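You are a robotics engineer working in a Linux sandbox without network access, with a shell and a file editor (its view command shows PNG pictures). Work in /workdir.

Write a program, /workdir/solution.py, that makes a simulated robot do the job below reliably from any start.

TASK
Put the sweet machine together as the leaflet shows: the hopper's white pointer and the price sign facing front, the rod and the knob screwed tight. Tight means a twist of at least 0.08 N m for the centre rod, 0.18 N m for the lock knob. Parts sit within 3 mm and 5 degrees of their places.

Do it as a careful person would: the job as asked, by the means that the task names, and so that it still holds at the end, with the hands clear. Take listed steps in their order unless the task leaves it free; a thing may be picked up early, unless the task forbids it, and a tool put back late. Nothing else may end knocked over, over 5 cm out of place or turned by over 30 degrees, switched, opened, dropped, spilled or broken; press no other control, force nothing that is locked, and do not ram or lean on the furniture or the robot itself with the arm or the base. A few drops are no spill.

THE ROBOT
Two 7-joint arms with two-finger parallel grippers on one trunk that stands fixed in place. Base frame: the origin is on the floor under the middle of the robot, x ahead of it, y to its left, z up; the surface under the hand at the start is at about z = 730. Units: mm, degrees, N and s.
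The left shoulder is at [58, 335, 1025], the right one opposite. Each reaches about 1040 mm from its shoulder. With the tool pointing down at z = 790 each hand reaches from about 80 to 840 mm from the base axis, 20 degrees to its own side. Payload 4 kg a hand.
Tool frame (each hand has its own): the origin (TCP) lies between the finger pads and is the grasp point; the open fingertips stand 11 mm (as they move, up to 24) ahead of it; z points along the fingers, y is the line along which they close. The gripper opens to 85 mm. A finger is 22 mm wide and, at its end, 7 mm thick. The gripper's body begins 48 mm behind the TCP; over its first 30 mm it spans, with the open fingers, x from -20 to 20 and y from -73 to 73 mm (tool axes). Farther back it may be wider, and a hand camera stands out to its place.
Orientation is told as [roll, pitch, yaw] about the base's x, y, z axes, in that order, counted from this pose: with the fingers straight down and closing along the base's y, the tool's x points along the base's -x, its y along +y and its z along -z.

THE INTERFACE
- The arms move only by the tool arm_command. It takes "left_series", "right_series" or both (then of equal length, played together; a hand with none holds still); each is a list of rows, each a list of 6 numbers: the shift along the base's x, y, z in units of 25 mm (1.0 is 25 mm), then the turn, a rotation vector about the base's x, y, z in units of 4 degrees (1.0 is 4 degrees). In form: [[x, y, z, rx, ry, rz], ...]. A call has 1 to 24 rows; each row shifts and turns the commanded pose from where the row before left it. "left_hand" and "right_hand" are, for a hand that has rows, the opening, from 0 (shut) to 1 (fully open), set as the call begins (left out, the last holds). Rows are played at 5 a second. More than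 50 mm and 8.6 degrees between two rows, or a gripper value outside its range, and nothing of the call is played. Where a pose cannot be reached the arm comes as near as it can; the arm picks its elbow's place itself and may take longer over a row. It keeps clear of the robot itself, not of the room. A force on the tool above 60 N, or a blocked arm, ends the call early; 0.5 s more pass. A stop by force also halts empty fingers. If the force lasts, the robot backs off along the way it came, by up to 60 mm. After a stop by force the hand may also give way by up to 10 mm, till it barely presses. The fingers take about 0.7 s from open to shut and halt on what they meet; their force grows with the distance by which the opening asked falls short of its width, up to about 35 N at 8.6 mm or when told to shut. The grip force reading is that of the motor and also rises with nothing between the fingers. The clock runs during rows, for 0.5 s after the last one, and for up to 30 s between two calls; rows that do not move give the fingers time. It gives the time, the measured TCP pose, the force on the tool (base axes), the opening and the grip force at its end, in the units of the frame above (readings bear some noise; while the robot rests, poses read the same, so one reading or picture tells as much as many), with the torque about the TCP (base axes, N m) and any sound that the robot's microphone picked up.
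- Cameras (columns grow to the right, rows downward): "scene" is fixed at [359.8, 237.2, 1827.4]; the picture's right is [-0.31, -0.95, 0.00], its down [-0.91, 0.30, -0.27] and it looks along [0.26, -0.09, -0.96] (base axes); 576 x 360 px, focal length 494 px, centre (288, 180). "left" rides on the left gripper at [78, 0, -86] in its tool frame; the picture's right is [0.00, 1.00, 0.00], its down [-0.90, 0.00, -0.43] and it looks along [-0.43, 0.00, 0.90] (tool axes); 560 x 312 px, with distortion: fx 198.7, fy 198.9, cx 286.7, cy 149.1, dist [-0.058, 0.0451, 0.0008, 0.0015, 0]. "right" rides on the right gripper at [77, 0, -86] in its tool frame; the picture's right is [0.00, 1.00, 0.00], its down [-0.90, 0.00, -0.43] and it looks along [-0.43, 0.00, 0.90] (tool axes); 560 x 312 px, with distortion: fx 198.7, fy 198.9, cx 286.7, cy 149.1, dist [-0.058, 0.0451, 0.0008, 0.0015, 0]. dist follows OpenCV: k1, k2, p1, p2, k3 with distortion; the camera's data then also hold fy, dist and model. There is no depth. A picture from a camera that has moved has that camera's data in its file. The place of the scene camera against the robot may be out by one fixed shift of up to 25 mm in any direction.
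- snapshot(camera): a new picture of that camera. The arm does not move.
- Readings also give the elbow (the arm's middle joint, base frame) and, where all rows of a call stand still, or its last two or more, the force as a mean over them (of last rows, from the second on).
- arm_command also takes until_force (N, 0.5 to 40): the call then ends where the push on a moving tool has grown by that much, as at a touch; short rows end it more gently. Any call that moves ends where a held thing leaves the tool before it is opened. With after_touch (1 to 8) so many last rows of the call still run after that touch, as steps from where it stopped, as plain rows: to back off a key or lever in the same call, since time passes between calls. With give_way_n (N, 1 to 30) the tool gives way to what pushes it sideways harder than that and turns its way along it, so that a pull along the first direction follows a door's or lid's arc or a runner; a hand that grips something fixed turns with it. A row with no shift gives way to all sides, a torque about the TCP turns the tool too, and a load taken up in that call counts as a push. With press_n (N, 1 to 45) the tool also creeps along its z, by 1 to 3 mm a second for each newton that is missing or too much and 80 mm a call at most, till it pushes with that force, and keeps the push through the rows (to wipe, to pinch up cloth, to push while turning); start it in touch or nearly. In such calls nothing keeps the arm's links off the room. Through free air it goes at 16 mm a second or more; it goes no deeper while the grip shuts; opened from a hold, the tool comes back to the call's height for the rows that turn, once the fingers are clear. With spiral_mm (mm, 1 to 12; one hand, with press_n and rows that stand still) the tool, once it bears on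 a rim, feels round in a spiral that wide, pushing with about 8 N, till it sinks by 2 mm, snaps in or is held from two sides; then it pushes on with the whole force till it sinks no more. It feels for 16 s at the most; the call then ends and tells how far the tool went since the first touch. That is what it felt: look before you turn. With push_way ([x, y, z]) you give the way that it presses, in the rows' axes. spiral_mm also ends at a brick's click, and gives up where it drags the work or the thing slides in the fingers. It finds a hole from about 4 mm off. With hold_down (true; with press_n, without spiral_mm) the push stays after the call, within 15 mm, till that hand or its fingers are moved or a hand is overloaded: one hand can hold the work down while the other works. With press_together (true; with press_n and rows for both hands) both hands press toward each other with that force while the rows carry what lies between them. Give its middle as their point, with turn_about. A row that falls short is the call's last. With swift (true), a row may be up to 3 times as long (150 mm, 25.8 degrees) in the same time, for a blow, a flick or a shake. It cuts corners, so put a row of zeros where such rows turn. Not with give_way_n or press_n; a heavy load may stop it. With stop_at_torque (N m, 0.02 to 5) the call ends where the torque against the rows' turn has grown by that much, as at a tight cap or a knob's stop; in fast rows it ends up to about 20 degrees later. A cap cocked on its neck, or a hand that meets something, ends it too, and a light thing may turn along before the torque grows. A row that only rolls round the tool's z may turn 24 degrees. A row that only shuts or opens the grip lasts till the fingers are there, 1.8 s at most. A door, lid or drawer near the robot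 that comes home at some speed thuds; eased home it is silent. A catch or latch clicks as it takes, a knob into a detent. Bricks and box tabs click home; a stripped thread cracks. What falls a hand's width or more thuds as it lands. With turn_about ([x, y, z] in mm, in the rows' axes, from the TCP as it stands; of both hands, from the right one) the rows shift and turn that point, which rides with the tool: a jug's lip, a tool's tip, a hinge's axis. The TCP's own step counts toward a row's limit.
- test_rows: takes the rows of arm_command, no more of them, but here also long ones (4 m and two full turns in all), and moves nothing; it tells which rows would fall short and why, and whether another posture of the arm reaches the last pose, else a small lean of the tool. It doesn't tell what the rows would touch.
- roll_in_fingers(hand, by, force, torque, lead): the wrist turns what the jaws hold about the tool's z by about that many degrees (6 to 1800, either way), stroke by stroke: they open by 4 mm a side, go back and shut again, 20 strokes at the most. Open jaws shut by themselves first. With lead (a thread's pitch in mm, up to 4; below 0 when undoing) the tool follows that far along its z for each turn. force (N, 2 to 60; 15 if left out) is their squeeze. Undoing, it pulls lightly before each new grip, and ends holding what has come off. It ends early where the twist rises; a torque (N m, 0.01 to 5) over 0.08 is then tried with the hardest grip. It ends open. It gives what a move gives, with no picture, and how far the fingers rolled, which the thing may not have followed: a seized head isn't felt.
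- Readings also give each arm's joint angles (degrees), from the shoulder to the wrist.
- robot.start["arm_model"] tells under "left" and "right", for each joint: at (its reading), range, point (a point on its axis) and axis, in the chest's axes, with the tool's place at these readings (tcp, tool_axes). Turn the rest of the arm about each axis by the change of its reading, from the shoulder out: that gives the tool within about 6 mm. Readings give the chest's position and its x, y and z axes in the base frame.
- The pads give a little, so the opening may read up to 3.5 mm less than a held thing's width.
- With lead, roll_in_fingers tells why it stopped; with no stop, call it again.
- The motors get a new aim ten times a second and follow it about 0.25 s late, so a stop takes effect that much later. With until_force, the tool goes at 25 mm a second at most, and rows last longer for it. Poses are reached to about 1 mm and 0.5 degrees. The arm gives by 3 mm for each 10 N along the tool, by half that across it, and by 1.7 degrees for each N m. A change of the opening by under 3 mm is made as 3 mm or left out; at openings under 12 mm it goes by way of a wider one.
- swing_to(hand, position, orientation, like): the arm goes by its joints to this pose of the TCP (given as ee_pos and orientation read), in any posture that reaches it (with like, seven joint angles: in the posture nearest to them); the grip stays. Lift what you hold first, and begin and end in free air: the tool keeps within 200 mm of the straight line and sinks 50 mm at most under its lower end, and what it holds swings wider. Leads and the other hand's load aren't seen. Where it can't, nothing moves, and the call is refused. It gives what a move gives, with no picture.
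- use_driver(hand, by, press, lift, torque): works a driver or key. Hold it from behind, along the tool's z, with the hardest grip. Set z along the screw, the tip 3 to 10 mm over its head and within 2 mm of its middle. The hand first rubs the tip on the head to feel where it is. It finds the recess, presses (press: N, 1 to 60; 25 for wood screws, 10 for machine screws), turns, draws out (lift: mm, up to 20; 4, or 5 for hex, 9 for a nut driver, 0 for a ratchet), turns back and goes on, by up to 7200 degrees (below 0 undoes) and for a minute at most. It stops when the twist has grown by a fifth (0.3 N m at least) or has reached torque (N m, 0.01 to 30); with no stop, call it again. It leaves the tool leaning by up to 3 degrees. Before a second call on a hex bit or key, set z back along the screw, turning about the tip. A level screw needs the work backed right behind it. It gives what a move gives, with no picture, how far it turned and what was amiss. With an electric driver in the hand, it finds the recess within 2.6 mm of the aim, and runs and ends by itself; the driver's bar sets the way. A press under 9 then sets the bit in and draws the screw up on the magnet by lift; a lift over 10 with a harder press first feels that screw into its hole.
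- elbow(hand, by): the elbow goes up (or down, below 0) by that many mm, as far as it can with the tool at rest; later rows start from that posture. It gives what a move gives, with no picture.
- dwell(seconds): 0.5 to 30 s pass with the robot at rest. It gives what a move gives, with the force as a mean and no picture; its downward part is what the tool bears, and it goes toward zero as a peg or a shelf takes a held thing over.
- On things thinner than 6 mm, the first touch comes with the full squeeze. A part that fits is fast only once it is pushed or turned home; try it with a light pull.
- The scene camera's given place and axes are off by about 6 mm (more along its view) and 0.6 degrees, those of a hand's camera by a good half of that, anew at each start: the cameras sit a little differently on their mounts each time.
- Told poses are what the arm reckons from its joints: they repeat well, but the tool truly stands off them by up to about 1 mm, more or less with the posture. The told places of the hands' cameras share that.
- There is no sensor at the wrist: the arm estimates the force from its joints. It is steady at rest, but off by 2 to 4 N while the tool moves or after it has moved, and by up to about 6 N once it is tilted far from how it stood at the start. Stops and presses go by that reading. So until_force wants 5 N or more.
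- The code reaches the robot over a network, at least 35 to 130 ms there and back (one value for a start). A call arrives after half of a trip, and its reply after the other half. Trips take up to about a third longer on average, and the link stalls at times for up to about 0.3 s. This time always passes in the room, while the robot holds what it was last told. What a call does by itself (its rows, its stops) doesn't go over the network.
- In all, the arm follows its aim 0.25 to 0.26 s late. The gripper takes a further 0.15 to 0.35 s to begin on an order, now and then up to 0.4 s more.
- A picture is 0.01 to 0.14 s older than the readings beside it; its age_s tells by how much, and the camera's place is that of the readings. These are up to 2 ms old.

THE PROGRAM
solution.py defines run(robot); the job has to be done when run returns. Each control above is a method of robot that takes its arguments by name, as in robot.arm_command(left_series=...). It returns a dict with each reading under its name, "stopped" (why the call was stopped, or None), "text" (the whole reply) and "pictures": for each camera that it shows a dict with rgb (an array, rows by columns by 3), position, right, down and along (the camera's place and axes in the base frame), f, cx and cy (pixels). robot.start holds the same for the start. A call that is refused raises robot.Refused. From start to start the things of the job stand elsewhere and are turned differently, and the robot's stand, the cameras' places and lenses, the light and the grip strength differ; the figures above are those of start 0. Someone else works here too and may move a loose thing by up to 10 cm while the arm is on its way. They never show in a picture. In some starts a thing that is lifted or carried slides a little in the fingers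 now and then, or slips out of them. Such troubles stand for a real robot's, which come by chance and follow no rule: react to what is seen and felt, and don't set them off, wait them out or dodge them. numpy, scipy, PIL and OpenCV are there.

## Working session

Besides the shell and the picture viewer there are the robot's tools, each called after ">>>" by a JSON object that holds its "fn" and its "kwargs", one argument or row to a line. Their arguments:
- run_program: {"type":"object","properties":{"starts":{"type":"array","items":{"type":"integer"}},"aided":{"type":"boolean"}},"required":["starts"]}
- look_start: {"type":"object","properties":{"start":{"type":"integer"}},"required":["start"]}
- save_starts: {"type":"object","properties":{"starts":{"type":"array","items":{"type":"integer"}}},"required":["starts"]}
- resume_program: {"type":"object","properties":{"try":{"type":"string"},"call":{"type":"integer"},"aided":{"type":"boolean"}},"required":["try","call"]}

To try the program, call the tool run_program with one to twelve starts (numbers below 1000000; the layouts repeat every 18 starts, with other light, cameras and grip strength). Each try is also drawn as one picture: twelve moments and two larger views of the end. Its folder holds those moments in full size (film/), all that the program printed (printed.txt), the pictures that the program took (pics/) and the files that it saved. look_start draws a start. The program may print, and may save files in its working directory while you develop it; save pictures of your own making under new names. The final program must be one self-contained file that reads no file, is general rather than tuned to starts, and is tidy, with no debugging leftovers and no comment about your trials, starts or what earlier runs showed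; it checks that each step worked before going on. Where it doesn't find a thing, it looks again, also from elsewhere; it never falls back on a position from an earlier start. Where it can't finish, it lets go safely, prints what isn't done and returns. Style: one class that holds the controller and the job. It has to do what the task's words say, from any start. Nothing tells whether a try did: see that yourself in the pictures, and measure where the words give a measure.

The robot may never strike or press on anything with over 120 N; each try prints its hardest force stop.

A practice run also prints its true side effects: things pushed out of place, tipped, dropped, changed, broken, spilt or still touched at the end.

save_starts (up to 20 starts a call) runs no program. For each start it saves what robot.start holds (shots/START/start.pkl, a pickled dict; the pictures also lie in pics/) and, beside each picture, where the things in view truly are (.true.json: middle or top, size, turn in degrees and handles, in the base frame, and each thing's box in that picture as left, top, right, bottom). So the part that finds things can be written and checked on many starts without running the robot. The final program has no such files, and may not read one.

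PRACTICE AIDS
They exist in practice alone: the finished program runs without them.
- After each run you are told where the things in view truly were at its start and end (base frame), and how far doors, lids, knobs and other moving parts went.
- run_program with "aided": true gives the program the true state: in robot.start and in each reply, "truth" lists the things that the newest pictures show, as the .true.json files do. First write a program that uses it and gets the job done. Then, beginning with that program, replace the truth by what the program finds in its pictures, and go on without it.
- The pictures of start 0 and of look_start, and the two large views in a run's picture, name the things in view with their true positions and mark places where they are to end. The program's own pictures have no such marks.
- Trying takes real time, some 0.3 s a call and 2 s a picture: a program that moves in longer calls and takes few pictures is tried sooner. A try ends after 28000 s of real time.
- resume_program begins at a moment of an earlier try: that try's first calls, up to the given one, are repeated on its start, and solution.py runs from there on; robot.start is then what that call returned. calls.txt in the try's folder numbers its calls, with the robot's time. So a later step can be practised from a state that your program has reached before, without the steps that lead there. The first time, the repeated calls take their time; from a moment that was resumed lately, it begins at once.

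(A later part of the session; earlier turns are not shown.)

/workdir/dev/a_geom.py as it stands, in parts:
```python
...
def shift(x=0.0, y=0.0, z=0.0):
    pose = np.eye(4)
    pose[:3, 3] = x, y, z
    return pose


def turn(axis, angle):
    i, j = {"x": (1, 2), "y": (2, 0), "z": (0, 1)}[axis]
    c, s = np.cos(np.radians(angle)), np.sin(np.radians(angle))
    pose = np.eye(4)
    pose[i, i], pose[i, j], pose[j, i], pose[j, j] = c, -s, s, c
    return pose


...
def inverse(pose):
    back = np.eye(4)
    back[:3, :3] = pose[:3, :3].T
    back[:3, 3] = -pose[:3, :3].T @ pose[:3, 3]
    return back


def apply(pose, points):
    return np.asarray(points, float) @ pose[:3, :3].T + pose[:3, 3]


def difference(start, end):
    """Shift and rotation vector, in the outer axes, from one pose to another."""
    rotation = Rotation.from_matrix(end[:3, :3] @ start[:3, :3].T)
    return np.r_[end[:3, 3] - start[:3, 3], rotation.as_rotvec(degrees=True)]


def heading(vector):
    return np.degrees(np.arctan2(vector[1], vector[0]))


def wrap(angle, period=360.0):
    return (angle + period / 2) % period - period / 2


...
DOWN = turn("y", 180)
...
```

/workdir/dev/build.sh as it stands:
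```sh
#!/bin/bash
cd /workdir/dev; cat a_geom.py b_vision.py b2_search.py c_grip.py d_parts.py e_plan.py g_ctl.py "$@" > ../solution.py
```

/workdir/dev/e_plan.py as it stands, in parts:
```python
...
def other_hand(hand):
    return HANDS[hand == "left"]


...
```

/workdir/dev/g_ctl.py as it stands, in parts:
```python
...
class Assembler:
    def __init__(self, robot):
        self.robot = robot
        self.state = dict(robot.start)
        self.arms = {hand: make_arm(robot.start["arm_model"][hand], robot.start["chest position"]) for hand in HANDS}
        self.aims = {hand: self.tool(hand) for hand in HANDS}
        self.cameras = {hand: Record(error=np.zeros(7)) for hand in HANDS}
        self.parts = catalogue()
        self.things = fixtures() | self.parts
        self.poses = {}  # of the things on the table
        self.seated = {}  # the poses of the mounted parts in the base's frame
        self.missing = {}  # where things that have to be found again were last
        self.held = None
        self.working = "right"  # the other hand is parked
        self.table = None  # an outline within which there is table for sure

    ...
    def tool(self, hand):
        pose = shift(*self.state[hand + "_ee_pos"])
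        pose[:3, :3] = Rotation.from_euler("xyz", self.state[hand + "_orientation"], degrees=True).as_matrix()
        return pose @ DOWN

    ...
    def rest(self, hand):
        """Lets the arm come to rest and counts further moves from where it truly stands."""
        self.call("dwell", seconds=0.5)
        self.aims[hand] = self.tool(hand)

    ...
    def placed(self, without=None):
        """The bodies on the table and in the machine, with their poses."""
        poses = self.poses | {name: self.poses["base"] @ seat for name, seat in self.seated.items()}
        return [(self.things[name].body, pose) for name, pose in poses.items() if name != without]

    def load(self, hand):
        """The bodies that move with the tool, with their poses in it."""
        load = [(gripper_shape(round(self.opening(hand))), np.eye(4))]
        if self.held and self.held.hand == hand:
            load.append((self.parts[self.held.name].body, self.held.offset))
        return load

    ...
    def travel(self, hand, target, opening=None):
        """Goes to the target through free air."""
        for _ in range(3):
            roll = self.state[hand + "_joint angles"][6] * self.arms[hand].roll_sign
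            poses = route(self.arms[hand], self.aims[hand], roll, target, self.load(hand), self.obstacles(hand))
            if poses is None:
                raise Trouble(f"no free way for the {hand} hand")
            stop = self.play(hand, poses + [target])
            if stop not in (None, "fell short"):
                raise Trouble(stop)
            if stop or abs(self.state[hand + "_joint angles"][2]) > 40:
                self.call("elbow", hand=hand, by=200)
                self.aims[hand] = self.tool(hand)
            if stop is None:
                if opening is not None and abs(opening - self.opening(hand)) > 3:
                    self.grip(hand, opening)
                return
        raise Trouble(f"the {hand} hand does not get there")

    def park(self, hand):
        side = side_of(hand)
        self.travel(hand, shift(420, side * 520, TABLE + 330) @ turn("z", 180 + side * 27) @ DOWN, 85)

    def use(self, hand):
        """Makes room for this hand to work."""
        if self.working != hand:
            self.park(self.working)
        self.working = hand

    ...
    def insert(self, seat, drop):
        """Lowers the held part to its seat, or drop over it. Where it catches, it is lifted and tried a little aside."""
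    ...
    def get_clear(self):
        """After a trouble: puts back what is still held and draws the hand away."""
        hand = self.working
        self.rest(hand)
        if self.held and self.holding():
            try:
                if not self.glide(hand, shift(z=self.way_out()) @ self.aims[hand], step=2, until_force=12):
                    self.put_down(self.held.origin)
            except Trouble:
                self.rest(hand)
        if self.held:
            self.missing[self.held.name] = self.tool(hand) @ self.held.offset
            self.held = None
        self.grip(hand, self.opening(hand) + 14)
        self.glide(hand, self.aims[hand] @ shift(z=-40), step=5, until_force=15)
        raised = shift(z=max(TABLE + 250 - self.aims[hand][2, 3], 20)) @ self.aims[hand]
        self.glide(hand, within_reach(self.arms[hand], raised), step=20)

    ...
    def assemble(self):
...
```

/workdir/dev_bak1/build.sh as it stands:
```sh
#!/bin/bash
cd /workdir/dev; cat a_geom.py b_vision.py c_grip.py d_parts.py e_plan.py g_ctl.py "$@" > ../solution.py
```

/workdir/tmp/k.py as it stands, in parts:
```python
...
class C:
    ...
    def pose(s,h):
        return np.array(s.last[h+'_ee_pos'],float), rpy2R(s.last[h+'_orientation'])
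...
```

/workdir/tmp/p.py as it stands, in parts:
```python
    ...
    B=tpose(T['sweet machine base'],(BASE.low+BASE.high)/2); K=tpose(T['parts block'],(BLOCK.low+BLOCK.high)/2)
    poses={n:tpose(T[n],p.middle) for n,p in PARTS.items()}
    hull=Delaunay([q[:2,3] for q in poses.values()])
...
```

```bash
cd /workdir; export OMP_NUM_THREADS=1
python - <<'E'
import sys; sys.path.insert(0,'tmp'); from ed import *
p='dev/g_ctl.py'
sub(p,'''        self.working = "right"  # the other hand is parked
''','''        self.working = "left"
        self.parked = set()
''')
sub(p,'''        poses = self.poses | {name: self.poses["base"] @ seat for name, seat in self.seated.items()}
''','''        poses = dict(self.poses)
        if "base" in poses and without != "base":
            poses |= {name: poses["base"] @ seat for name, seat in self.seated.items()}
''')
sub(p,'''        """Goes to the target through free air."""
''','''        """Goes to the target through free air, and opens the fingers there."""
        self.parked.discard(hand)
''')
sub(p,'''@ DOWN, 85)

    def use''','''@ DOWN, 85)
        self.parked.add(hand)

    def use''')
sub(p,'''        if self.working != hand:
            self.park(self.working)
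        self.working = hand''','''        if other_hand(hand) not in self.parked:
            self.park(other_hand(hand))
        self.working = hand''')
sub(p,'''        hand = self.working
        self.rest(hand)
        if self.held and''','''        hand = self.working
        self.use(hand)
        self.rest(hand)
        if self.held and''')
E
cat > dev/x_dev.py <<'E'


import pickle, os, time, inspect, traceback
LOG=open('log.txt','w',buffering=1)
def log(*a): print(*a,file=LOG)
def r1(a): return np.round(a,1).tolist()
TN={'sweet machine base':'base','parts block':'block'}
class Dev(Assembler):
    def __init__(s, robot):
        s.ncall=0; s.T={}; s.npic=0; s.pecks={}
        Assembler.__init__(s,robot)
        s.take_truth(robot.start)
    def take_truth(s,r):
        for t in r.get('truth') or []: s.T[TN.get(t['name'],t['name'])]=t
    def call(s,control,**a):
        r=Assembler.call(s,control,**a); s.ncall+=1
        if control=='snapshot': s.take_truth(r)
        h=a.get('hand') or a.get('camera') or ('left' if 'left_series' in a else 'right')
        extra={k:v for k,v in r.items() if not k.startswith(('left_','right_','chest')) and k not in('text','pictures','truth','t','stopped','taken') and 'joints allow' not in k}
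        opts={k:(round(v,2) if isinstance(v,float) else v) for k,v in a.items() if not k.endswith('series')}
        if control not in('snapshot','dwell'):
            log(f"   #{s.ncall} t={s.state['t']} {h[0]} {control[:5]} n={len(a.get(h+'_series',[]))} {opts or ''} -> {s.state[h+'_ee_pos']} F{s.state[h+'_contact_force']} M{s.state[h+'_moment']} o={s.state[h+'_opening']} q={[int(x) for x in s.state[h+'_joint angles']]} {(r['stopped'] or '')[:70]} {({k:v for k,v in extra.items() if not k.startswith('stop')}) or ''}")
        return r
    def view_in(s,reply,hand):
        v=Assembler.view_in(s,reply,hand)
        fr=[f.function for f in inspect.stack(0)[1:8] if f.function not in('look','<listcomp>','wrapped','run','assemble','mount')]
        pic=dict(reply['pictures'][hand]); pic.update(cam=hand,tag='<'.join(dict.fromkeys(fr))+' '+getattr(s,'cur',''),truth=reply.get('truth'),state={k:v for k,v in s.state.items() if k not in('pictures','text','truth','arm_model')},
            poses=dict(s.poses),seated=dict(s.seated),held=s.held and dict(vars(s.held),grasp=None),call=s.ncall,cams={h:c.error.copy() for h,c in s.cameras.items()})
        with open('shots.pkl','ab') as f: pickle.dump(pic,f)
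        log('  PIC',s.npic,hand,pic['tag']); s.npic+=1
        return v
    def err(s,n,pose):
        if n not in s.T or pose is None: return ''
        t=s.T[n]; b=s.things[n].body; mid=np.array([30.7,-25.4,75]) if n=='base' else b.middle
        return f"err {r1(apply(pose,mid)-t['centre'])} dyaw {wrap(heading(pose[:2,0])-t['yaw'],max(s.things[n].period,1e-3)):.0f} tilt {np.degrees(np.arccos(np.clip(pose[2,2],-1,1))):.0f}/{t['tilt']}"
    def rel(s,n):
        if n not in s.T or 'base' not in s.T: return ''
        t=s.T[n]; p=s.parts[n]; b=s.T['base']; B=shift(*b['centre'])@turn('z',b['yaw'])@shift(-30.7,25.4,-75)
        return f"TRUE off {r1(apply(inverse(B@p.seat),t['centre'])-p.body.middle)} yaw {wrap(t['yaw']-b['yaw']):.0f} tilt {t['tilt']}"
    def calibrate(s,views):
        log('COARSE',s.err('base',s.poses['base'])); Assembler.calibrate(s,views); log('CAL',s.err('base',s.poses['base']),[r1(c.error) for c in s.cameras.values()])
    def candidates(s,name,sheets,guesses=()):
        f=Assembler.candidates(s,name,sheets,guesses)
        log('  CAND',name,[(round(float(sc),2),np.int32(apply(p,s.things[name].body.middle)).tolist()) for sc,p in f[:4]]); return f
    def decide(s,name,found,views):
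        s.cur=name; ok=Assembler.decide(s,name,found,views); e=s.err(name,s.poses.get(name)); log('DECIDE',name,ok,e); return ok
    def relocate(s,name):
        try: Assembler.relocate(s,name)
        finally: t=s.T.get(name,{}); print('  relocated',name,t.get('centre'),t.get('yaw'),t.get('tilt'),s.err(name,s.poses.get(name)))
    def confirm(s,name,views):
        try: Assembler.confirm(s,name,views)
        finally: log('  CONFIRM',name,s.err(name,s.poses.get(name)))
    def take(s,name,c):
        s.cur=name; log('PLAN',name,c.hand,'legs',c.legs,'drop',c.drop,'call',s.ncall); Assembler.take(s,name,c)
    def machine_in(s,view,cover):
        b,sh=Assembler.machine_in(s,view,cover); log(f'  MACHINE {sh:.2f}',s.err('base',b)); return b,sh
    def measure(s,name,pose,views,pivot,*a):
        p,sh=Assembler.measure(s,name,pose,views,pivot,*a)
        log(f'  MEASURE {name} {sh:.2f} step',r1(difference(np.eye(4),inverse(pivot)@p@inverse(pose)@pivot)),s.err(name,p),'| seen off',r1(difference(s.parts[name].seat@shift(*s.parts[name].body.middle),inverse(s.poses['base'])@p@shift(*s.parts[name].body.middle))),s.rel(name)); return p,sh
    def lower(s,hand,goal,beyond=3.0):
        left=Assembler.lower(s,hand,goal,beyond); n=s.held.name; s.pecks[n]=s.pecks.get(n,0)+1
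        log(f'  LOWER {n} left {left:.1f} tried',r1(difference(np.eye(4),inverse(s.poses['base']@s.parts[n].seat)@s.tool(hand)@s.held.offset)),'F',s.state[hand+'_contact_force']); return left
    def check(s,name,hand,seat):
        try: Assembler.check(s,name,hand,seat)
        finally: log('CHECK',name,name in s.seated,s.rel(name))
    def get_clear(s):
        log('TROUBLE',traceback.format_exc().strip().split('\n')[-1]); Assembler.get_clear(s)
_fit=refine
def refine(views,body,pose,blockers,*a):
    r=_fit(views,body,pose,blockers,*a)
    if a: log(f'    refine {len(views)} {r[1]:.2f}',r1(difference(pose@shift(*body.middle),r[0]@shift(*body.middle))))
    return r
_badge=badge_shown
def badge_shown(*a):
    r=_badge(*a); log(f'    badge {r:.2f}'); return r
E
cat > dev/x_run.py <<'E'


def run(robot):
    np.set_printoptions(suppress=True); cv2.setNumThreads(1)
    d=Dev(robot); d.assemble(); print('pecks',{k[:7]:v for k,v in d.pecks.items() if v>2},'pics',d.npic,'cpu',round(time.process_time()))
E
dev/build.sh x_dev.py x_run.py; python -c "
import os; os.chdir('/tmp'); import sys; sys.path.insert(0,'/workdir'); import solution as s
import pickle
class R: start=pickle.load(open('/workdir/shots/0/start.pkl','rb'))
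d=s.Dev(R); print(d.things.keys())"
sed -i 's/^BASE=.*/BASE=base_shape(); BLOCK=block_shape()/; s/p\.middle/p.body.middle/' tmp/p.py
(python tmp/p.py "range(9)" > tmp/p1.txt 2>&1 & python tmp/p.py "range(9,18)" > tmp/p2.txt 2>&1; wait); grep -B30 -E "NO PLAN|Error" tmp/p1.txt tmp/p2.txt | grep -E "start|NO PLAN|Error"; grep -c legs tmp/p1.txt tmp/p2.txt;  grep -h "legs [23]" tmp/p?.txt | awk '{print $1,$2,$4,$5}' | sort | uniq -c
```

```text
dict_keys(['base', 'leaflet', 'block', 'catch dish', 'coin box', 'chute plate', 'price sign', 'coin plate', 'hopper', 'dosing wheel', 'stirrer', 'large ring', 'centre rod', 'globe', 'small ring', 'domed lid', 'lock knob'])
tmp/p1.txt:99
tmp/p2.txt:88
      2 chute plate legs 2
     18 coin plate legs 2
      4 coin plate legs 3
      1 globe left 2 (10,
      1 hopper left 2 (0,
```

>>> {"fn": "run_program", "kwargs": {
  "starts": [0,2,4,9],
  "aided": true
}}

```text
start 0: the program ran to its end; ended at 2429 s after 1533 calls; force stops 0; side effects: none; picture: runs/017_start0/film.png
truly, at the start (base frame, mm): sweet machine base middle [665.0, 99.0, 805.0], turned -173.0 degrees; coin box middle [800.0, -325.0, 770.0], turned 51.0 degrees; catch dish middle [462.0, -103.0, 737.0], turned 47.0 degrees; chute plate middle [505.0, -3.0, 739.0], turned 178.0 degrees; coin plate middle [541.0, -70.0, 739.0], turned -162.0 degrees; price sign middle [611.0, -301.0, 768.0], turned -112.0 degrees; hopper middle [788.0, 460.0, 750.0], turned 103.0 degrees; dosing wheel middle [874.0, -175.0, 741.0], turned -170.0 degrees; stirrer middle [486.0, 104.0, 738.0], turned 128.0 degrees; large ring middle [589.0, 474.0, 738.0], turned -148.0 degrees; globe middle [710.0, 311.0, 777.0], turned 10.0 degrees; small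 ring middle [549.0, 319.0, 737.0], turned -121.0 degrees; domed lid middle [659.0, -102.0, 743.0], turned -94.0 degrees; centre rod middle [660.0, -321.0, 789.0], turned -112.0 degrees; lock knob middle [571.0, -26.0, 740.0], turned -78.0 degrees; parts block middle [593.0, -293.0, 743.0], turned -112.0 degrees
truly, at the end (base frame, mm): sweet machine base middle [665.0, 99.0, 805.0], turned -173.0 degrees; coin box middle [701.0, 52.0, 782.0], turned -173.0 degrees; catch dish middle [689.0, 153.0, 749.0], turned 113.0 degrees; chute plate middle [691.0, 129.0, 761.0], turned -174.0 degrees; coin plate middle [692.0, 125.0, 801.0], turned -173.0 degrees; price sign middle [605.0, 117.0, 769.0], turned -173.0 degrees; hopper middle [696.0, 85.0, 839.0], turned -173.0 degrees; dosing wheel middle [697.0, 78.0, 842.0], turned -175.0 degrees; stirrer middle [697.0, 78.0, 861.0], turned 96.0 degrees; large ring middle [696.0, 79.0, 839.0], turned 98.0 degrees; globe middle [696.0, 78.0, 894.0], turned -139.0 degrees; small ring middle [549.0, 319.0, 737.0], turned -121.0 degrees; domed lid middle [659.0, -102.0, 743.0], turned -94.0 degrees; centre rod middle [697.0, 78.0, 923.0], turned -38.0 degrees; lock knob middle [572.0, -25.0, 740.0], turned -77.0 degrees; clothes peg middle [550.0, -630.0, 728.0], turned -70.0 degrees
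coin plate: the right hand does not get there; trying again
coin plate: it does not go in; trying again
globe: it does not lie in the fingers as it should; trying again
globe: it does not lie in the fingers as it should; trying again
globe: it does not lie in the fingers as it should; trying again
globe: it is not where it was; trying again
  relocated globe [676.0, 395.0, 777.0] 6.0 0 err [-0.7, -0.9, 0.6] dyaw -0 tilt 0/0
globe: it does not lie in the fingers as it should; trying again
globe: no free way for the left hand; trying again
  relocated globe [696.0, 78.0, 894.0] -139.0 0 
Stopped: the globe is not found. Not mounted: globe, small ring, domed lid, lock knob
pecks {'coin pl': 41, 'centre ': 9, 'globe': 7} pics 198 cpu 72

start 2: the program ran to its end; ended at 1539 s after 863 calls; force stops 0; side effects: none; picture: runs/017_start2/film.png
truly, at the start (base frame, mm): sweet machine base middle [572.0, 54.0, 805.0], turned -178.0 degrees; coin box middle [413.0, -96.0, 770.0], turned -150.0 degrees; catch dish middle [331.0, -134.0, 737.0], turned 87.0 degrees; chute plate middle [535.0, -425.0, 739.0], turned 68.0 degrees; coin plate middle [375.0, -355.0, 738.0], turned -175.0 degrees; price sign middle [454.0, -298.0, 768.0], turned -97.0 degrees; hopper middle [605.0, 401.0, 750.0], turned 31.0 degrees; dosing wheel middle [614.0, -330.0, 741.0], turned -132.0 degrees; stirrer middle [368.0, 104.0, 738.0], turned -97.0 degrees; large ring middle [419.0, 366.0, 738.0], turned -173.0 degrees; globe middle [578.0, 227.0, 777.0], turned -78.0 degrees; small ring middle [430.0, 234.0, 737.0], turned -115.0 degrees; domed lid middle [614.0, -159.0, 743.0], turned 55.0 degrees; centre rod middle [507.0, -304.0, 789.0], turned -97.0 degrees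; lock knob middle [439.0, 101.0, 740.0], turned 84.0 degrees; parts block middle [434.0, -295.0, 743.0], turned -97.0 degrees
truly, at the end (base frame, mm): sweet machine base middle [573.0, 54.0, 805.0], turned -178.0 degrees; coin box middle [605.0, 4.0, 782.0], turned -178.0 degrees; catch dish middle [601.0, 106.0, 749.0], turned -62.0 degrees; price sign middle [514.0, 80.0, 769.0], turned -178.0 degrees; hopper middle [603.0, 37.0, 839.0], turned -178.0 degrees; dosing wheel middle [604.0, 31.0, 842.0], turned -62.0 degrees; stirrer middle [604.0, 31.0, 861.0], turned 1.0 degrees; large ring middle [604.0, 30.0, 839.0], turned 97.0 degrees; globe middle [579.0, 227.0, 777.0], turned -78.0 degrees; small ring middle [430.0, 234.0, 737.0], turned -115.0 degrees; domed lid middle [614.0, -159.0, 743.0], turned 55.0 degrees; centre rod middle [603.0, 31.0, 923.0], turned -147.0 degrees; lock knob middle [439.0, 101.0, 740.0], turned 84.0 degrees; clothes peg middle [450.0, -680.0, 728.0], turned -70.0 degrees; red tape gun middle [511.0, 719.0, 759.0], turned 10.0 degrees; parts block middle [435.0, -295.0, 743.0], turned -98.0 degrees
price sign: it does not sit right; trying again
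dosing wheel: it slipped from the fingers; trying again
  relocated dosing wheel [616.0, -331.0, 741.0] -132.0 0 err [0.3, 1.2, 0.0] dyaw -0 tilt 0/0
globe: the base is not where it was; trying again
  relocated base [573.0, 54.0, 805.0] -178.0 0 
Stopped: the base is not found. Not mounted: globe, small ring, domed lid, lock knob
pecks {'price s': 4} pics 152 cpu 85

start 4: the program ran to its end; ended at 1962 s after 1098 calls; force stops 0; side effects: none; picture: runs/017_start4/film.png
truly, at the start (base frame, mm): sweet machine base middle [603.0, -96.0, 805.0], turned -94.0 degrees; coin box middle [439.0, -276.0, 770.0], turned -114.0 degrees; catch dish middle [526.0, -305.0, 737.0], turned -84.0 degrees; chute plate middle [460.0, -442.0, 743.0], turned 66.0 degrees; coin plate middle [444.0, -145.0, 739.0], turned -96.0 degrees; price sign middle [592.0, -426.0, 768.0], turned -56.0 degrees; hopper middle [609.0, 364.0, 750.0], turned 178.0 degrees; dosing wheel middle [789.0, -487.0, 741.0], turned 100.0 degrees; stirrer middle [437.0, 30.0, 738.0], turned -90.0 degrees; large ring middle [480.0, 317.0, 738.0], turned 92.0 degrees; globe middle [734.0, 138.0, 777.0], turned 75.0 degrees; small ring middle [448.0, 137.0, 737.0], turned -10.0 degrees; domed lid middle [640.0, -271.0, 743.0], turned -98.0 degrees; centre rod middle [636.0, -396.0, 789.0], turned -56.0 degrees; lock knob middle [421.0, -40.0, 740.0], turned 65.0 degrees; parts block middle [575.0, -437.0, 743.0], turned -56.0 degrees
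truly, at the end (base frame, mm): sweet machine base middle [603.0, -96.0, 805.0], turned -94.0 degrees; catch dish middle [554.0, -62.0, 749.0], turned -58.0 degrees; chute plate middle [578.0, -65.0, 761.0], turned -94.0 degrees; coin plate middle [583.0, -65.0, 801.0], turned -94.0 degrees; price sign middle [575.0, -151.0, 769.0], turned -94.0 degrees; hopper middle [622.0, -67.0, 839.0], turned -94.0 degrees; dosing wheel middle [630.0, -68.0, 842.0], turned 140.0 degrees; stirrer middle [630.0, -68.0, 861.0], turned -89.0 degrees; large ring middle [629.0, -68.0, 839.0], turned -30.0 degrees; globe middle [629.0, -67.0, 894.0], turned -10.0 degrees; small ring middle [629.0, -67.0, 937.0], turned 134.0 degrees; domed lid middle [629.0, -67.0, 951.0], turned 31.0 degrees; centre rod middle [630.0, -68.0, 923.0], turned -95.0 degrees; lock knob middle [630.0, -68.0, 975.0], turned 25.0 degrees; red tape gun middle [561.0, 619.0, 759.0], turned 10.0 degrees; parts block middle [575.0, -438.0, 743.0], turned -56.0 degrees
dosing wheel: it does not sit right; trying again
dosing wheel: it does not sit right; trying again
small ring: it does not sit right; trying again
The sweet machine is together.
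pecks {'dosing ': 5, 'globe': 3, 'small r': 7, 'domed l': 3, 'lock kn': 6} pics 124 cpu 64

start 9: the program ran to its end; ended at 940 s after 549 calls; force stops 0; side effects: none; picture: runs/017_start9/film.png
truly, at the start (base frame, mm): sweet machine base middle [654.0, 31.0, 805.0], turned -86.0 degrees; coin box middle [616.0, -405.0, 770.0], turned 133.0 degrees; catch dish middle [463.0, -278.0, 737.0], turned -122.0 degrees; chute plate middle [699.0, -110.0, 739.0], turned -95.0 degrees; coin plate middle [811.0, -456.0, 739.0], turned 3.0 degrees; price sign middle [652.0, -294.0, 768.0], turned -108.0 degrees; hopper middle [675.0, 469.0, 750.0], turned -157.0 degrees; dosing wheel middle [841.0, -170.0, 741.0], turned 93.0 degrees; stirrer middle [508.0, -147.0, 738.0], turned -86.0 degrees; large ring middle [509.0, 443.0, 738.0], turned -157.0 degrees; globe middle [676.0, 272.0, 777.0], turned -80.0 degrees; small ring middle [516.0, 219.0, 737.0], turned 125.0 degrees; domed lid middle [614.0, -144.0, 743.0], turned 8.0 degrees; centre rod middle [702.0, -310.0, 789.0], turned -108.0 degrees; lock knob middle [462.0, 3.0, 740.0], turned -122.0 degrees; parts block middle [633.0, -287.0, 743.0], turned -108.0 degrees
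truly, at the end (base frame, mm): sweet machine base middle [654.0, 31.0, 805.0], turned -86.0 degrees; coin box middle [703.0, 64.0, 782.0], turned -86.0 degrees; catch dish middle [601.0, 58.0, 749.0], turned -162.0 degrees; chute plate middle [625.0, 59.0, 761.0], turned -86.0 degrees; coin plate middle [811.0, -456.0, 739.0], turned 3.0 degrees; price sign middle [624.0, -280.0, 750.0], turned -111.0 degrees; hopper middle [675.0, 469.0, 750.0], turned -157.0 degrees; dosing wheel middle [841.0, -170.0, 741.0], turned 93.0 degrees; stirrer middle [508.0, -147.0, 738.0], turned -86.0 degrees; large ring middle [509.0, 443.0, 738.0], turned -157.0 degrees; globe middle [676.0, 272.0, 777.0], turned -80.0 degrees; small ring middle [516.0, 219.0, 737.0], turned 125.0 degrees; domed lid middle [614.0, -144.0, 743.0], turned 8.0 degrees; centre rod middle [704.0, -307.0, 789.0], turned -105.0 degrees; lock knob middle [462.0, 3.0, 740.0], turned -122.0 degrees; clothes peg middle [550.0, -680.0, 728.0], turned -70.0 degrees
price sign: no free way for the left hand; trying again
price sign: no free way for the left hand; trying again
price sign: it slipped from the fingers; trying again
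  relocated price sign [624.0, -280.0, 750.0] -111.0 90 
Stopped: the price sign is not found. Not mounted: price sign, coin plate, hopper, dosing wheel, stirrer, large ring, centre rod, globe, small ring, domed lid, lock knob
pecks {} pics 130 cpu 51
```

```bash
cd /workdir; grep -v "^   #" runs/017_start4/log.txt | grep -v -E "PIC|refine|CAND|badge" | cut -c1-215 | sed 's/, /,/g' | head -150
```

```text
COARSE err [-1.6,0.1,-0.8] dyaw 0 tilt 1/0
CAL err [-0.4,-0.9,-0.8] dyaw 0 tilt 1/0 [[1.1,-1.0,-3.1,0.2,-0.3,-0.1,-0.0],[0.4,1.7,-6.1,0.1,0.2,0.2,-0.1]]
DECIDE block True err [0.4,-0.1,0.5] dyaw -0 tilt 0/0
DECIDE hopper True err [-0.0,-0.1,-0.0] dyaw 0 tilt 0/0
DECIDE domed lid True err [-0.5,-1.1,0.3] dyaw 0 tilt 0/0
DECIDE dosing wheel True err [-0.1,-0.7,0.0] dyaw 0 tilt 0/0
DECIDE catch dish True err [-0.0,-0.3,0.0] dyaw -0 tilt 0/0
DECIDE stirrer True err [0.8,0.1,-0.5] dyaw -0 tilt 0/0
DECIDE lock knob True err [0.7,-0.4,-0.7] dyaw -0 tilt 0/0
DECIDE small ring True err [0.8,-0.7,-0.5] dyaw 0 tilt 0/0
DECIDE large ring True err [0.9,-0.3,-0.9] dyaw 0 tilt 0/0
DECIDE coin plate True err [0.8,-0.5,-1.2] dyaw -0 tilt 126/126
DECIDE coin box True err [-0.5,-0.3,0.2] dyaw -0 tilt 0/0
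DECIDE globe True err [0.3,0.8,-0.1] dyaw 0 tilt 0/0
DECIDE chute plate True err [0.1,0.1,0.1] dyaw -0 tilt 90/90
DECIDE centre rod True err [-0.7,-0.1,0.2] dyaw 0 tilt 0/0
DECIDE price sign True err [-0.3,0.5,-0.4] dyaw 0 tilt 0/0
PLAN catch dish right legs 1 drop 0 call 103
  CONFIRM catch dish err [-0.2,-0.9,0.0] dyaw -0 tilt 0/0
  CONFIRM catch dish err [-0.1,-0.8,-0.1] dyaw -0 tilt 1/0
  MACHINE 0.58 err [-0.5,-0.8,-0.4] dyaw -0 tilt 1/0
  MEASURE catch dish 0.92 step [0.0,-0.0,-0.7,0.1,0.8,-0.0] err [-0.3,-1.4,0.2] dyaw 0 tilt 2/2 | seen off [1.3,0.0,19.0,-0.7,-0.6,120.3] TRUE off [1.2,-0.1,18.0] yaw 36 tilt 2
  LOWER catch dish left 1.1 tried [0.3,0.4,1.1,0.2,-0.1,119.9] F [0.6,-1.0,-0.5]
  MACHINE 0.55 err [-0.6,-1.3,0.1] dyaw -0 tilt 1/0
  MACHINE 0.72 err [-0.7,-0.7,0.1] dyaw -0 tilt 1/0
  MEASURE catch dish 0.78 step [0.4,-0.3,0.3,1.0,-1.0,0.0] err [0.2,-0.4,-0.5] dyaw -0 tilt 1/0 | seen off [-0.5,0.6,-0.2,1.6,0.5,119.9] TRUE off [1.2,-0.1,-0.1] yaw 36 tilt 0
CHECK catch dish True TRUE off [1.2,-0.1,-0.1] yaw 36 tilt 0
PLAN coin box right legs 1 drop 18.5 call 137
  CONFIRM coin box err [0.1,-0.8,0.2] dyaw -0 tilt 1/0
  CONFIRM coin box err [0.9,-1.1,0.1] dyaw -1 tilt 2/0
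  MACHINE 0.70 err [-0.4,-0.9,0.3] dyaw -0 tilt 1/0
  MEASURE coin box 0.84 step [0.3,0.1,0.5,-0.2,-1.4,-0.3] err [0.6,-0.0,-0.1] dyaw -1 tilt 2/2 | seen off [2.2,-1.7,97.2,-1.7,-0.3,0.4] TRUE off [2.2,-2.6,97.2] yaw 1 tilt 2
  LOWER coin box left 82.3 tried [1.0,0.1,82.3,0.1,-0.1,-0.2] F [-0.4,-1.4,-0.2]
  LOWER coin box left 19.1 tried [-0.4,0.4,19.1,0.1,0.3,-0.1] F [-0.4,-1.2,-1.6]
  MACHINE 0.75 err [0.3,-1.2,0.3] dyaw -0 tilt 1/0
  MACHINE 0.68 err [-0.6,-1.0,-0.1] dyaw -0 tilt 1/0
  MEASURE coin box 0.78 step [-0.1,0.3,-0.5,0.0,0.4,0.3] err [0.7,-0.3,0.1] dyaw 0 tilt 0/0 | seen off [-0.2,-0.4,-0.5,0.0,0.4,0.2] TRUE off [1.1,-0.7,-0.8] yaw 0 tilt 0
CHECK coin box True TRUE off [1.1,-0.7,-0.8] yaw 0 tilt 0
PLAN chute plate left legs 1 drop 22.81370849898476 call 179
  CONFIRM chute plate err [1.1,0.9,0.1] dyaw -0 tilt 91/90
  CONFIRM chute plate err [1.1,0.7,0.2] dyaw -0 tilt 91/90
  MACHINE 0.67 err [0.4,0.1,-0.1] dyaw -0 tilt 1/0
  MACHINE 0.65 err [-0.3,-0.8,0.2] dyaw 0 tilt 1/0
  MEASURE chute plate 0.70 step [0.1,-0.1,0.5,-0.6,-0.9,-0.1] err [0.4,0.9,-0.5] dyaw 1 tilt 1/1 | seen off [3.6,0.8,99.0,0.8,0.3,1.0] TRUE off [3.4,1.0,99.0] yaw 0 tilt 1
  LOWER chute plate left 23.3 tried [0.3,-0.1,23.4,0.1,0.1,-0.0] F [-3.3,-0.2,0.2]
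  MACHINE 0.66 err [0.6,-0.0,-0.5] dyaw -0 tilt 1/0
  MACHINE 0.68 err [-0.6,-0.2,-0.3] dyaw -0 tilt 1/0
  MEASURE chute plate 0.65 step [0.5,-0.0,-0.2,0.6,0.5,0.4] err [1.7,0.8,-0.7] dyaw -0 tilt 1/0 | seen off [0.3,-0.3,0.3,0.6,0.5,0.4] TRUE off [1.6,-1.1,0.0] yaw 0 tilt 0
CHECK chute plate True TRUE off [1.6,-1.1,0.0] yaw 0 tilt 0
PLAN price sign right legs 1 drop 0 call 222
  CONFIRM price sign err [0.4,-0.8,-0.4] dyaw 1 tilt 0/0
  CONFIRM price sign err [0.4,-1.1,-0.3] dyaw 0 tilt 1/0
  MACHINE 0.74 err [-0.7,-0.9,-0.0] dyaw 0 tilt 1/0
  MACHINE 0.62 err [0.3,-0.4,-0.3] dyaw -0 tilt 1/0
  MEASURE price sign 0.84 step [-1.9,-0.2,0.8,-0.4,1.2,-0.2] err [-0.6,0.3,-0.8] dyaw 1 tilt 2/2 | seen off [-2.2,0.3,26.5,-0.1,-1.1,-0.5] TRUE off [-0.8,0.4,28.0] yaw -1 tilt 2
  LOWER price sign left -1.8 tried [-0.9,0.3,-1.7,-0.0,0.4,0.1] F [-0.8,-1.9,3.4]
  MACHINE 0.65 err [-0.6,-1.3,-0.3] dyaw 0 tilt 1/0
  MACHINE 0.71 err [-0.9,-1.2,0.1] dyaw -0 tilt 1/0
  MEASURE price sign 0.79 step [-0.3,1.0,-0.5,-0.9,0.6,0.1] err [0.0,-1.0,0.3] dyaw 0 tilt 1/1 | seen off [-0.7,0.8,-0.2,-0.9,0.6,-0.0] TRUE off [0.2,0.5,0.0] yaw 0 tilt 1
CHECK price sign True TRUE off [0.2,0.5,0.0] yaw 0 tilt 1
PLAN coin plate left legs 2 drop 0.0 call 262
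  CONFIRM coin plate err [1.6,0.6,-1.2] dyaw -0 tilt 126/126
  CONFIRM coin plate err [1.4,0.5,-1.2] dyaw -0 tilt 126/126
  LOWER coin plate left -1.4 tried [-294.4,-48.9,-44.5,36.2,49.9,99.8] F [-1.9,-1.0,0.6]
PLAN coin plate right legs 1 drop 21.5 call 291
  CONFIRM coin plate err [0.3,0.2,0.3] dyaw -1 tilt 52/53
  CONFIRM coin plate err [0.3,0.5,-0.1] dyaw -1 tilt 51/53
  MACHINE 0.71 err [-0.0,-1.1,-0.4] dyaw -0 tilt 1/0
  MACHINE 0.60 err [0.2,0.1,0.3] dyaw -1 tilt 1/0
  MEASURE coin plate 0.67 step [-0.0,0.1,1.9,0.2,0.4,-0.6] err [0.1,-0.1,-1.6] dyaw -0 tilt 0/1 | seen off [1.1,-1.4,58.2,-0.0,0.4,1.0] TRUE off [1.3,-1.5,59.0] yaw 1 tilt 1
  LOWER coin plate left 20.4 tried [0.2,-0.1,20.4,-0.2,0.0,0.2] F [1.0,-0.3,-1.3]
  MACHINE 0.75 err [-0.4,-1.3,-0.2] dyaw -0 tilt 1/0
  MACHINE 0.70 err [-0.4,-0.9,-0.3] dyaw -0 tilt 1/0
  MEASURE coin plate 0.63 step [0.9,0.5,0.1,-0.4,0.3,1.0] err [1.0,-0.9,-0.7] dyaw 1 tilt 1/1 | seen off [0.7,0.8,-0.1,-0.4,0.3,1.0] TRUE off [1.2,-0.5,0.0] yaw 0 tilt 1
CHECK coin plate True TRUE off [1.2,-0.5,0.0] yaw 0 tilt 1
PLAN hopper left legs 1 drop 0 call 330
  CONFIRM hopper err [-0.2,0.2,-0.4] dyaw 0 tilt 1/0
  CONFIRM hopper err [-0.4,0.3,-1.1] dyaw 0 tilt 1/0
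  MACHINE 0.62 err [-0.8,0.5,0.4] dyaw -1 tilt 1/0
  MEASURE hopper 0.77 step [0.2,0.2,-1.1,0.4,-0.9,-0.1] err [0.1,0.1,-0.7] dyaw -0 tilt 1/1 | seen off [2.1,-0.9,76.8,-0.8,-0.3,0.6] TRUE off [0.4,-1.5,77.6] yaw 0 tilt 1
  LOWER hopper left 6.3 tried [0.5,-0.2,6.2,-0.2,0.0,-0.0] F [0.1,-2.4,-0.9]
  LOWER hopper left 0.5 tried [0.4,-0.2,0.6,-0.1,-0.2,1.1] F [-0.3,-0.5,-0.7]
  MACHINE 0.77 err [-0.1,1.3,0.4] dyaw -0 tilt 1/0
  MACHINE 0.69 err [-0.6,0.2,0.1] dyaw -0 tilt 1/0
  MEASURE hopper 0.67 step [-0.3,-0.5,-0.3,-0.7,0.9,0.8] err [0.7,1.4,0.2] dyaw 0 tilt 1/0 | seen off [0.7,-0.8,-0.2,-0.7,0.9,0.3] TRUE off [0.4,-1.5,-0.4] yaw 0 tilt 0
CHECK hopper True TRUE off [0.4,-1.5,-0.4] yaw 0 tilt 0
PLAN dosing wheel right legs 1 drop 0 call 373
  CONFIRM dosing wheel err [0.7,-0.3,-0.1] dyaw 0 tilt 0/0
  CONFIRM dosing wheel err [0.8,-0.3,-0.4] dyaw 0 tilt 1/0
  MACHINE 0.57 err [0.1,1.0,0.2] dyaw 0 tilt 1/0
  MEASURE dosing wheel 0.70 step [0.2,0.1,0.9,-0.0,-0.1,0.8] err [0.4,0.7,-0.8] dyaw -1 tilt 1/1 | seen off [0.6,-0.0,63.3,-0.2,0.1,-120.9] TRUE off [-1.1,-0.6,63.8] yaw -120 tilt 1
  LOWER dosing wheel left -0.2 tried [1.3,0.6,-0.2,0.3,-0.3,-120.1] F [-1.0,-2.2,-0.6]
  MACHINE 0.62 err [0.1,0.1,0.1] dyaw -1 tilt 1/0
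  MACHINE 0.69 err [-0.6,-0.1,0.3] dyaw -0 tilt 1/0
  MEASURE dosing wheel 0.82 step [-0.8,1.5,-1.2,-0.2,-0.8,5.7] err [0.3,-0.2,-1.2] dyaw -2 tilt 1/0 | seen off [0.4,-0.4,-1.1,-1.0,-0.3,-113.7] TRUE off [-0.1,-0.5,-0.2] yaw -112 tilt 0
CHECK dosing wheel False TRUE off [-0.1,-0.5,-0.2] yaw -112 tilt 0
TROUBLE <run_path>.Trouble: it does not sit right
PLAN dosing wheel right legs 1 drop 0 call 412
  CONFIRM dosing wheel err [-0.1,-0.3,-1.2] dyaw -1 tilt 1/0
  CONFIRM dosing wheel err [-0.1,-0.2,-1.1] dyaw -0 tilt 1/0
  MACHINE 0.78 err [0.1,0.4,0.2] dyaw -0 tilt 1/0
  MEASURE dosing wheel 0.76 step [0.2,0.2,0.0,-0.7,-0.5,0.4] err [0.4,-0.2,-0.8] dyaw 1 tilt 1/1 | seen off [1.8,0.9,64.2,0.8,0.6,-120.5] TRUE off [-0.2,0.5,64.8] yaw -121 tilt 1
  LOWER dosing wheel left 21.8 tried [0.9,-0.0,21.8,0.2,-0.2,-119.9] F [-1.5,-3.4,-0.3]
  LOWER dosing wheel left -0.7 tried [0.4,-0.1,-0.7,-0.4,0.4,-121.0] F [-0.8,-0.8,0.9]
  MACHINE 0.77 err [-0.3,0.3,0.3] dyaw -0 tilt 1/0
  MACHINE 0.70 err [-0.4,-0.3,0.2] dyaw -0 tilt 1/0
  MEASURE dosing wheel 0.82 step [0.2,1.1,-0.9,-0.3,-0.9,-6.1] err [-0.1,-0.1,-0.9] dyaw 2 tilt 1/0 | seen off [0.7,-0.4,-1.0,-1.1,-0.2,-125.9] TRUE off [-0.1,-0.5,-0.2] yaw -128 tilt 0
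CHECK dosing wheel False TRUE off [-0.1,-0.5,-0.2] yaw -128 tilt 0
TROUBLE <run_path>.Trouble: it does not sit right
PLAN dosing wheel right legs 1 drop 0 call 452
  CONFIRM dosing wheel err [0.1,-0.3,-1.0] dyaw 0 tilt 1/0
  CONFIRM dosing wheel err [0.2,-0.2,-1.0] dyaw 0 tilt 1/0
  MACHINE 0.79 err [-0.1,0.5,0.2] dyaw -0 tilt 1/0
  MEASURE dosing wheel 0.69 step [-0.1,-0.2,-0.1,-0.5,0.5,1.4] err [0.2,0.4,-1.0] dyaw 5 tilt 1/1 | seen off [1.3,-0.1,65.0,-0.3,1.2,-121.8] TRUE off [-0.1,-0.5,65.8] yaw -127 tilt 1
  LOWER dosing wheel left 37.8 tried [0.2,0.5,37.8,-0.1,0.2,-119.9] F [0.5,-2.3,-1.3]
  LOWER dosing wheel left -1.0 tried [0.8,-0.2,-1.0,-0.3,0.2,-120.9] F [-1.6,-2.9,2.7]
  MACHINE 0.76 err [0.1,0.4,0.4] dyaw -0 tilt 1/0
  MACHINE 0.69 err [-0.5,-0.2,0.3] dyaw -0 tilt 1/0
  MEASURE dosing wheel 0.83 step [-0.7,0.6,-0.5,-0.5,-0.8,-4.8] err [0.7,-0.0,-0.5] dyaw 1 tilt 0/0 | seen off [0.7,0.1,-0.7,-1.2,0.1,-124.6] TRUE off [-0.1,-0.5,-0.2] yaw -126 tilt 0
CHECK dosing wheel True TRUE off [-0.1,-0.5,-0.2] yaw -126 tilt 0
PLAN stirrer right legs 1 drop 0 call 496
  CONFIRM stirrer err [0.6,-1.0,-0.5] dyaw 0 tilt 0/0
  CONFIRM stirrer err [0.6,-0.8,-0.7] dyaw 0 tilt 1/0
  MACHINE 0.74 err [-0.2,-1.1,0.0] dyaw 0 tilt 1/0
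  MEASURE stirrer 0.76 step [1.0,0.2,-0.2,-0.1,-1.1,-0.0] err [1.0,-1.5,-0.9] dyaw -1 tilt 0/1 | seen off [-0.3,0.7,42.6,0.4,1.0,89.5] TRUE off [-2.1,-0.6,43.0] yaw 0 tilt 1
  LOWER stirrer left 0.5 tried [1.1,0.3,0.5,-0.2,0.1,89.8] F [-1.5,-1.8,0.9]
  MACHINE 0.75 err [-0.4,-0.8,-0.3] dyaw 0 tilt 1/0
  MACHINE 0.71 err [-0.6,-0.5,0.1] dyaw -0 tilt 1/0
  MEASURE stirrer 0.75 step [-0.5,-1.2,-0.8,0.8,-0.4,4.4] err [0.7,-0.6,-1.2] dyaw -1 tilt 0/0 | seen off [1.6,-0.3,-0.5,0.9,0.3,94.4] TRUE off [1.0,-1.4,0.0] yaw 5 tilt 0
CHECK stirrer True TRUE off [1.0,-1.4,0.0] yaw 5 tilt 0
PLAN large ring left legs 1 drop 23.5 call 534
  CONFIRM large ring err [-0.2,0.3,-1.2] dyaw 0 tilt 0/0
  CONFIRM large ring err [-0.1,0.4,-1.6] dyaw 0 tilt 1/0
  MACHINE 0.72 err [-0.6,-0.1,-0.6] dyaw -0 tilt 1/0
  MEASURE large ring 0.83 step [0.6,0.2,-0.4,-0.4,-0.4,0.1] err [0.6,-0.2,-1.9] dyaw 0 tilt 1/2 | seen off [2.4,-1.2,64.2,-0.8,-0.1,-29.8] TRUE off [1.0,-2.4,65.1] yaw 62 tilt 2
  LOWER large ring left 23.6 tried [0.6,0.8,23.8,0.3,0.2,-29.9] F [-0.2,-0.4,-0.7]
  MACHINE 0.68 err [-0.6,0.1,-0.7] dyaw -0 tilt 1/0
  MACHINE 0.69 err [-0.1,0.1,0.0] dyaw -0 tilt 1/0
  MEASURE large ring 0.80 step [1.2,-0.0,-0.9,0.5,1.2,-0.0] err [0.2,0.2,-2.0] dyaw 0 tilt 1/0 | seen off [1.2,-0.6,-0.8,0.8,1.0,-30.0] TRUE off [1.0,-1.4,0.1] yaw 64 tilt 0
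CHECK large ring True TRUE off [1.0,-1.4,0.1] yaw 64 tilt 0
PLAN centre rod right legs 1 drop 0 call 568
  CONFIRM centre rod err [-0.9,-1.1,0.3] dyaw 0 tilt 0/0
  CONFIRM centre rod err [-0.6,-1.7,0.1] dyaw 0 tilt 1/0
  MACHINE 0.73 err [-0.2,-1.2,0.2] dyaw 0 tilt 1/0
  MACHINE 0.64 err [-0.9,-0.1,0.4] dyaw -1 tilt 1/0
  MEASURE centre rod 0.54 step [0.5,-0.1,1.7,0.1,2.0,-0.0] err [-0.1,-0.1,-1.9] dyaw -0 tilt 2/2 | seen off [0.8,-0.4,21.5,1.5,-1.0,-0.1] TRUE off [-0.1,-0.5,23.2] yaw -1 tilt 2
  LOWER centre rod left 7.8 tried [3.7,-2.0,7.8,0.1,0.0,-0.1] F [-0.3,0.1,-0.2]
  LOWER centre rod left 4.0 tried [0.8,-0.9,4.0,0.0,0.2,-0.1] F [-3.5,-1.9,-0.6]
  MACHINE 0.75 err [-0.4,-1.0,0.0] dyaw 0 tilt 1/0
  MACHINE 0.64 err [-0.4,-0.8,0.1] dyaw -0 tilt 1/0
```

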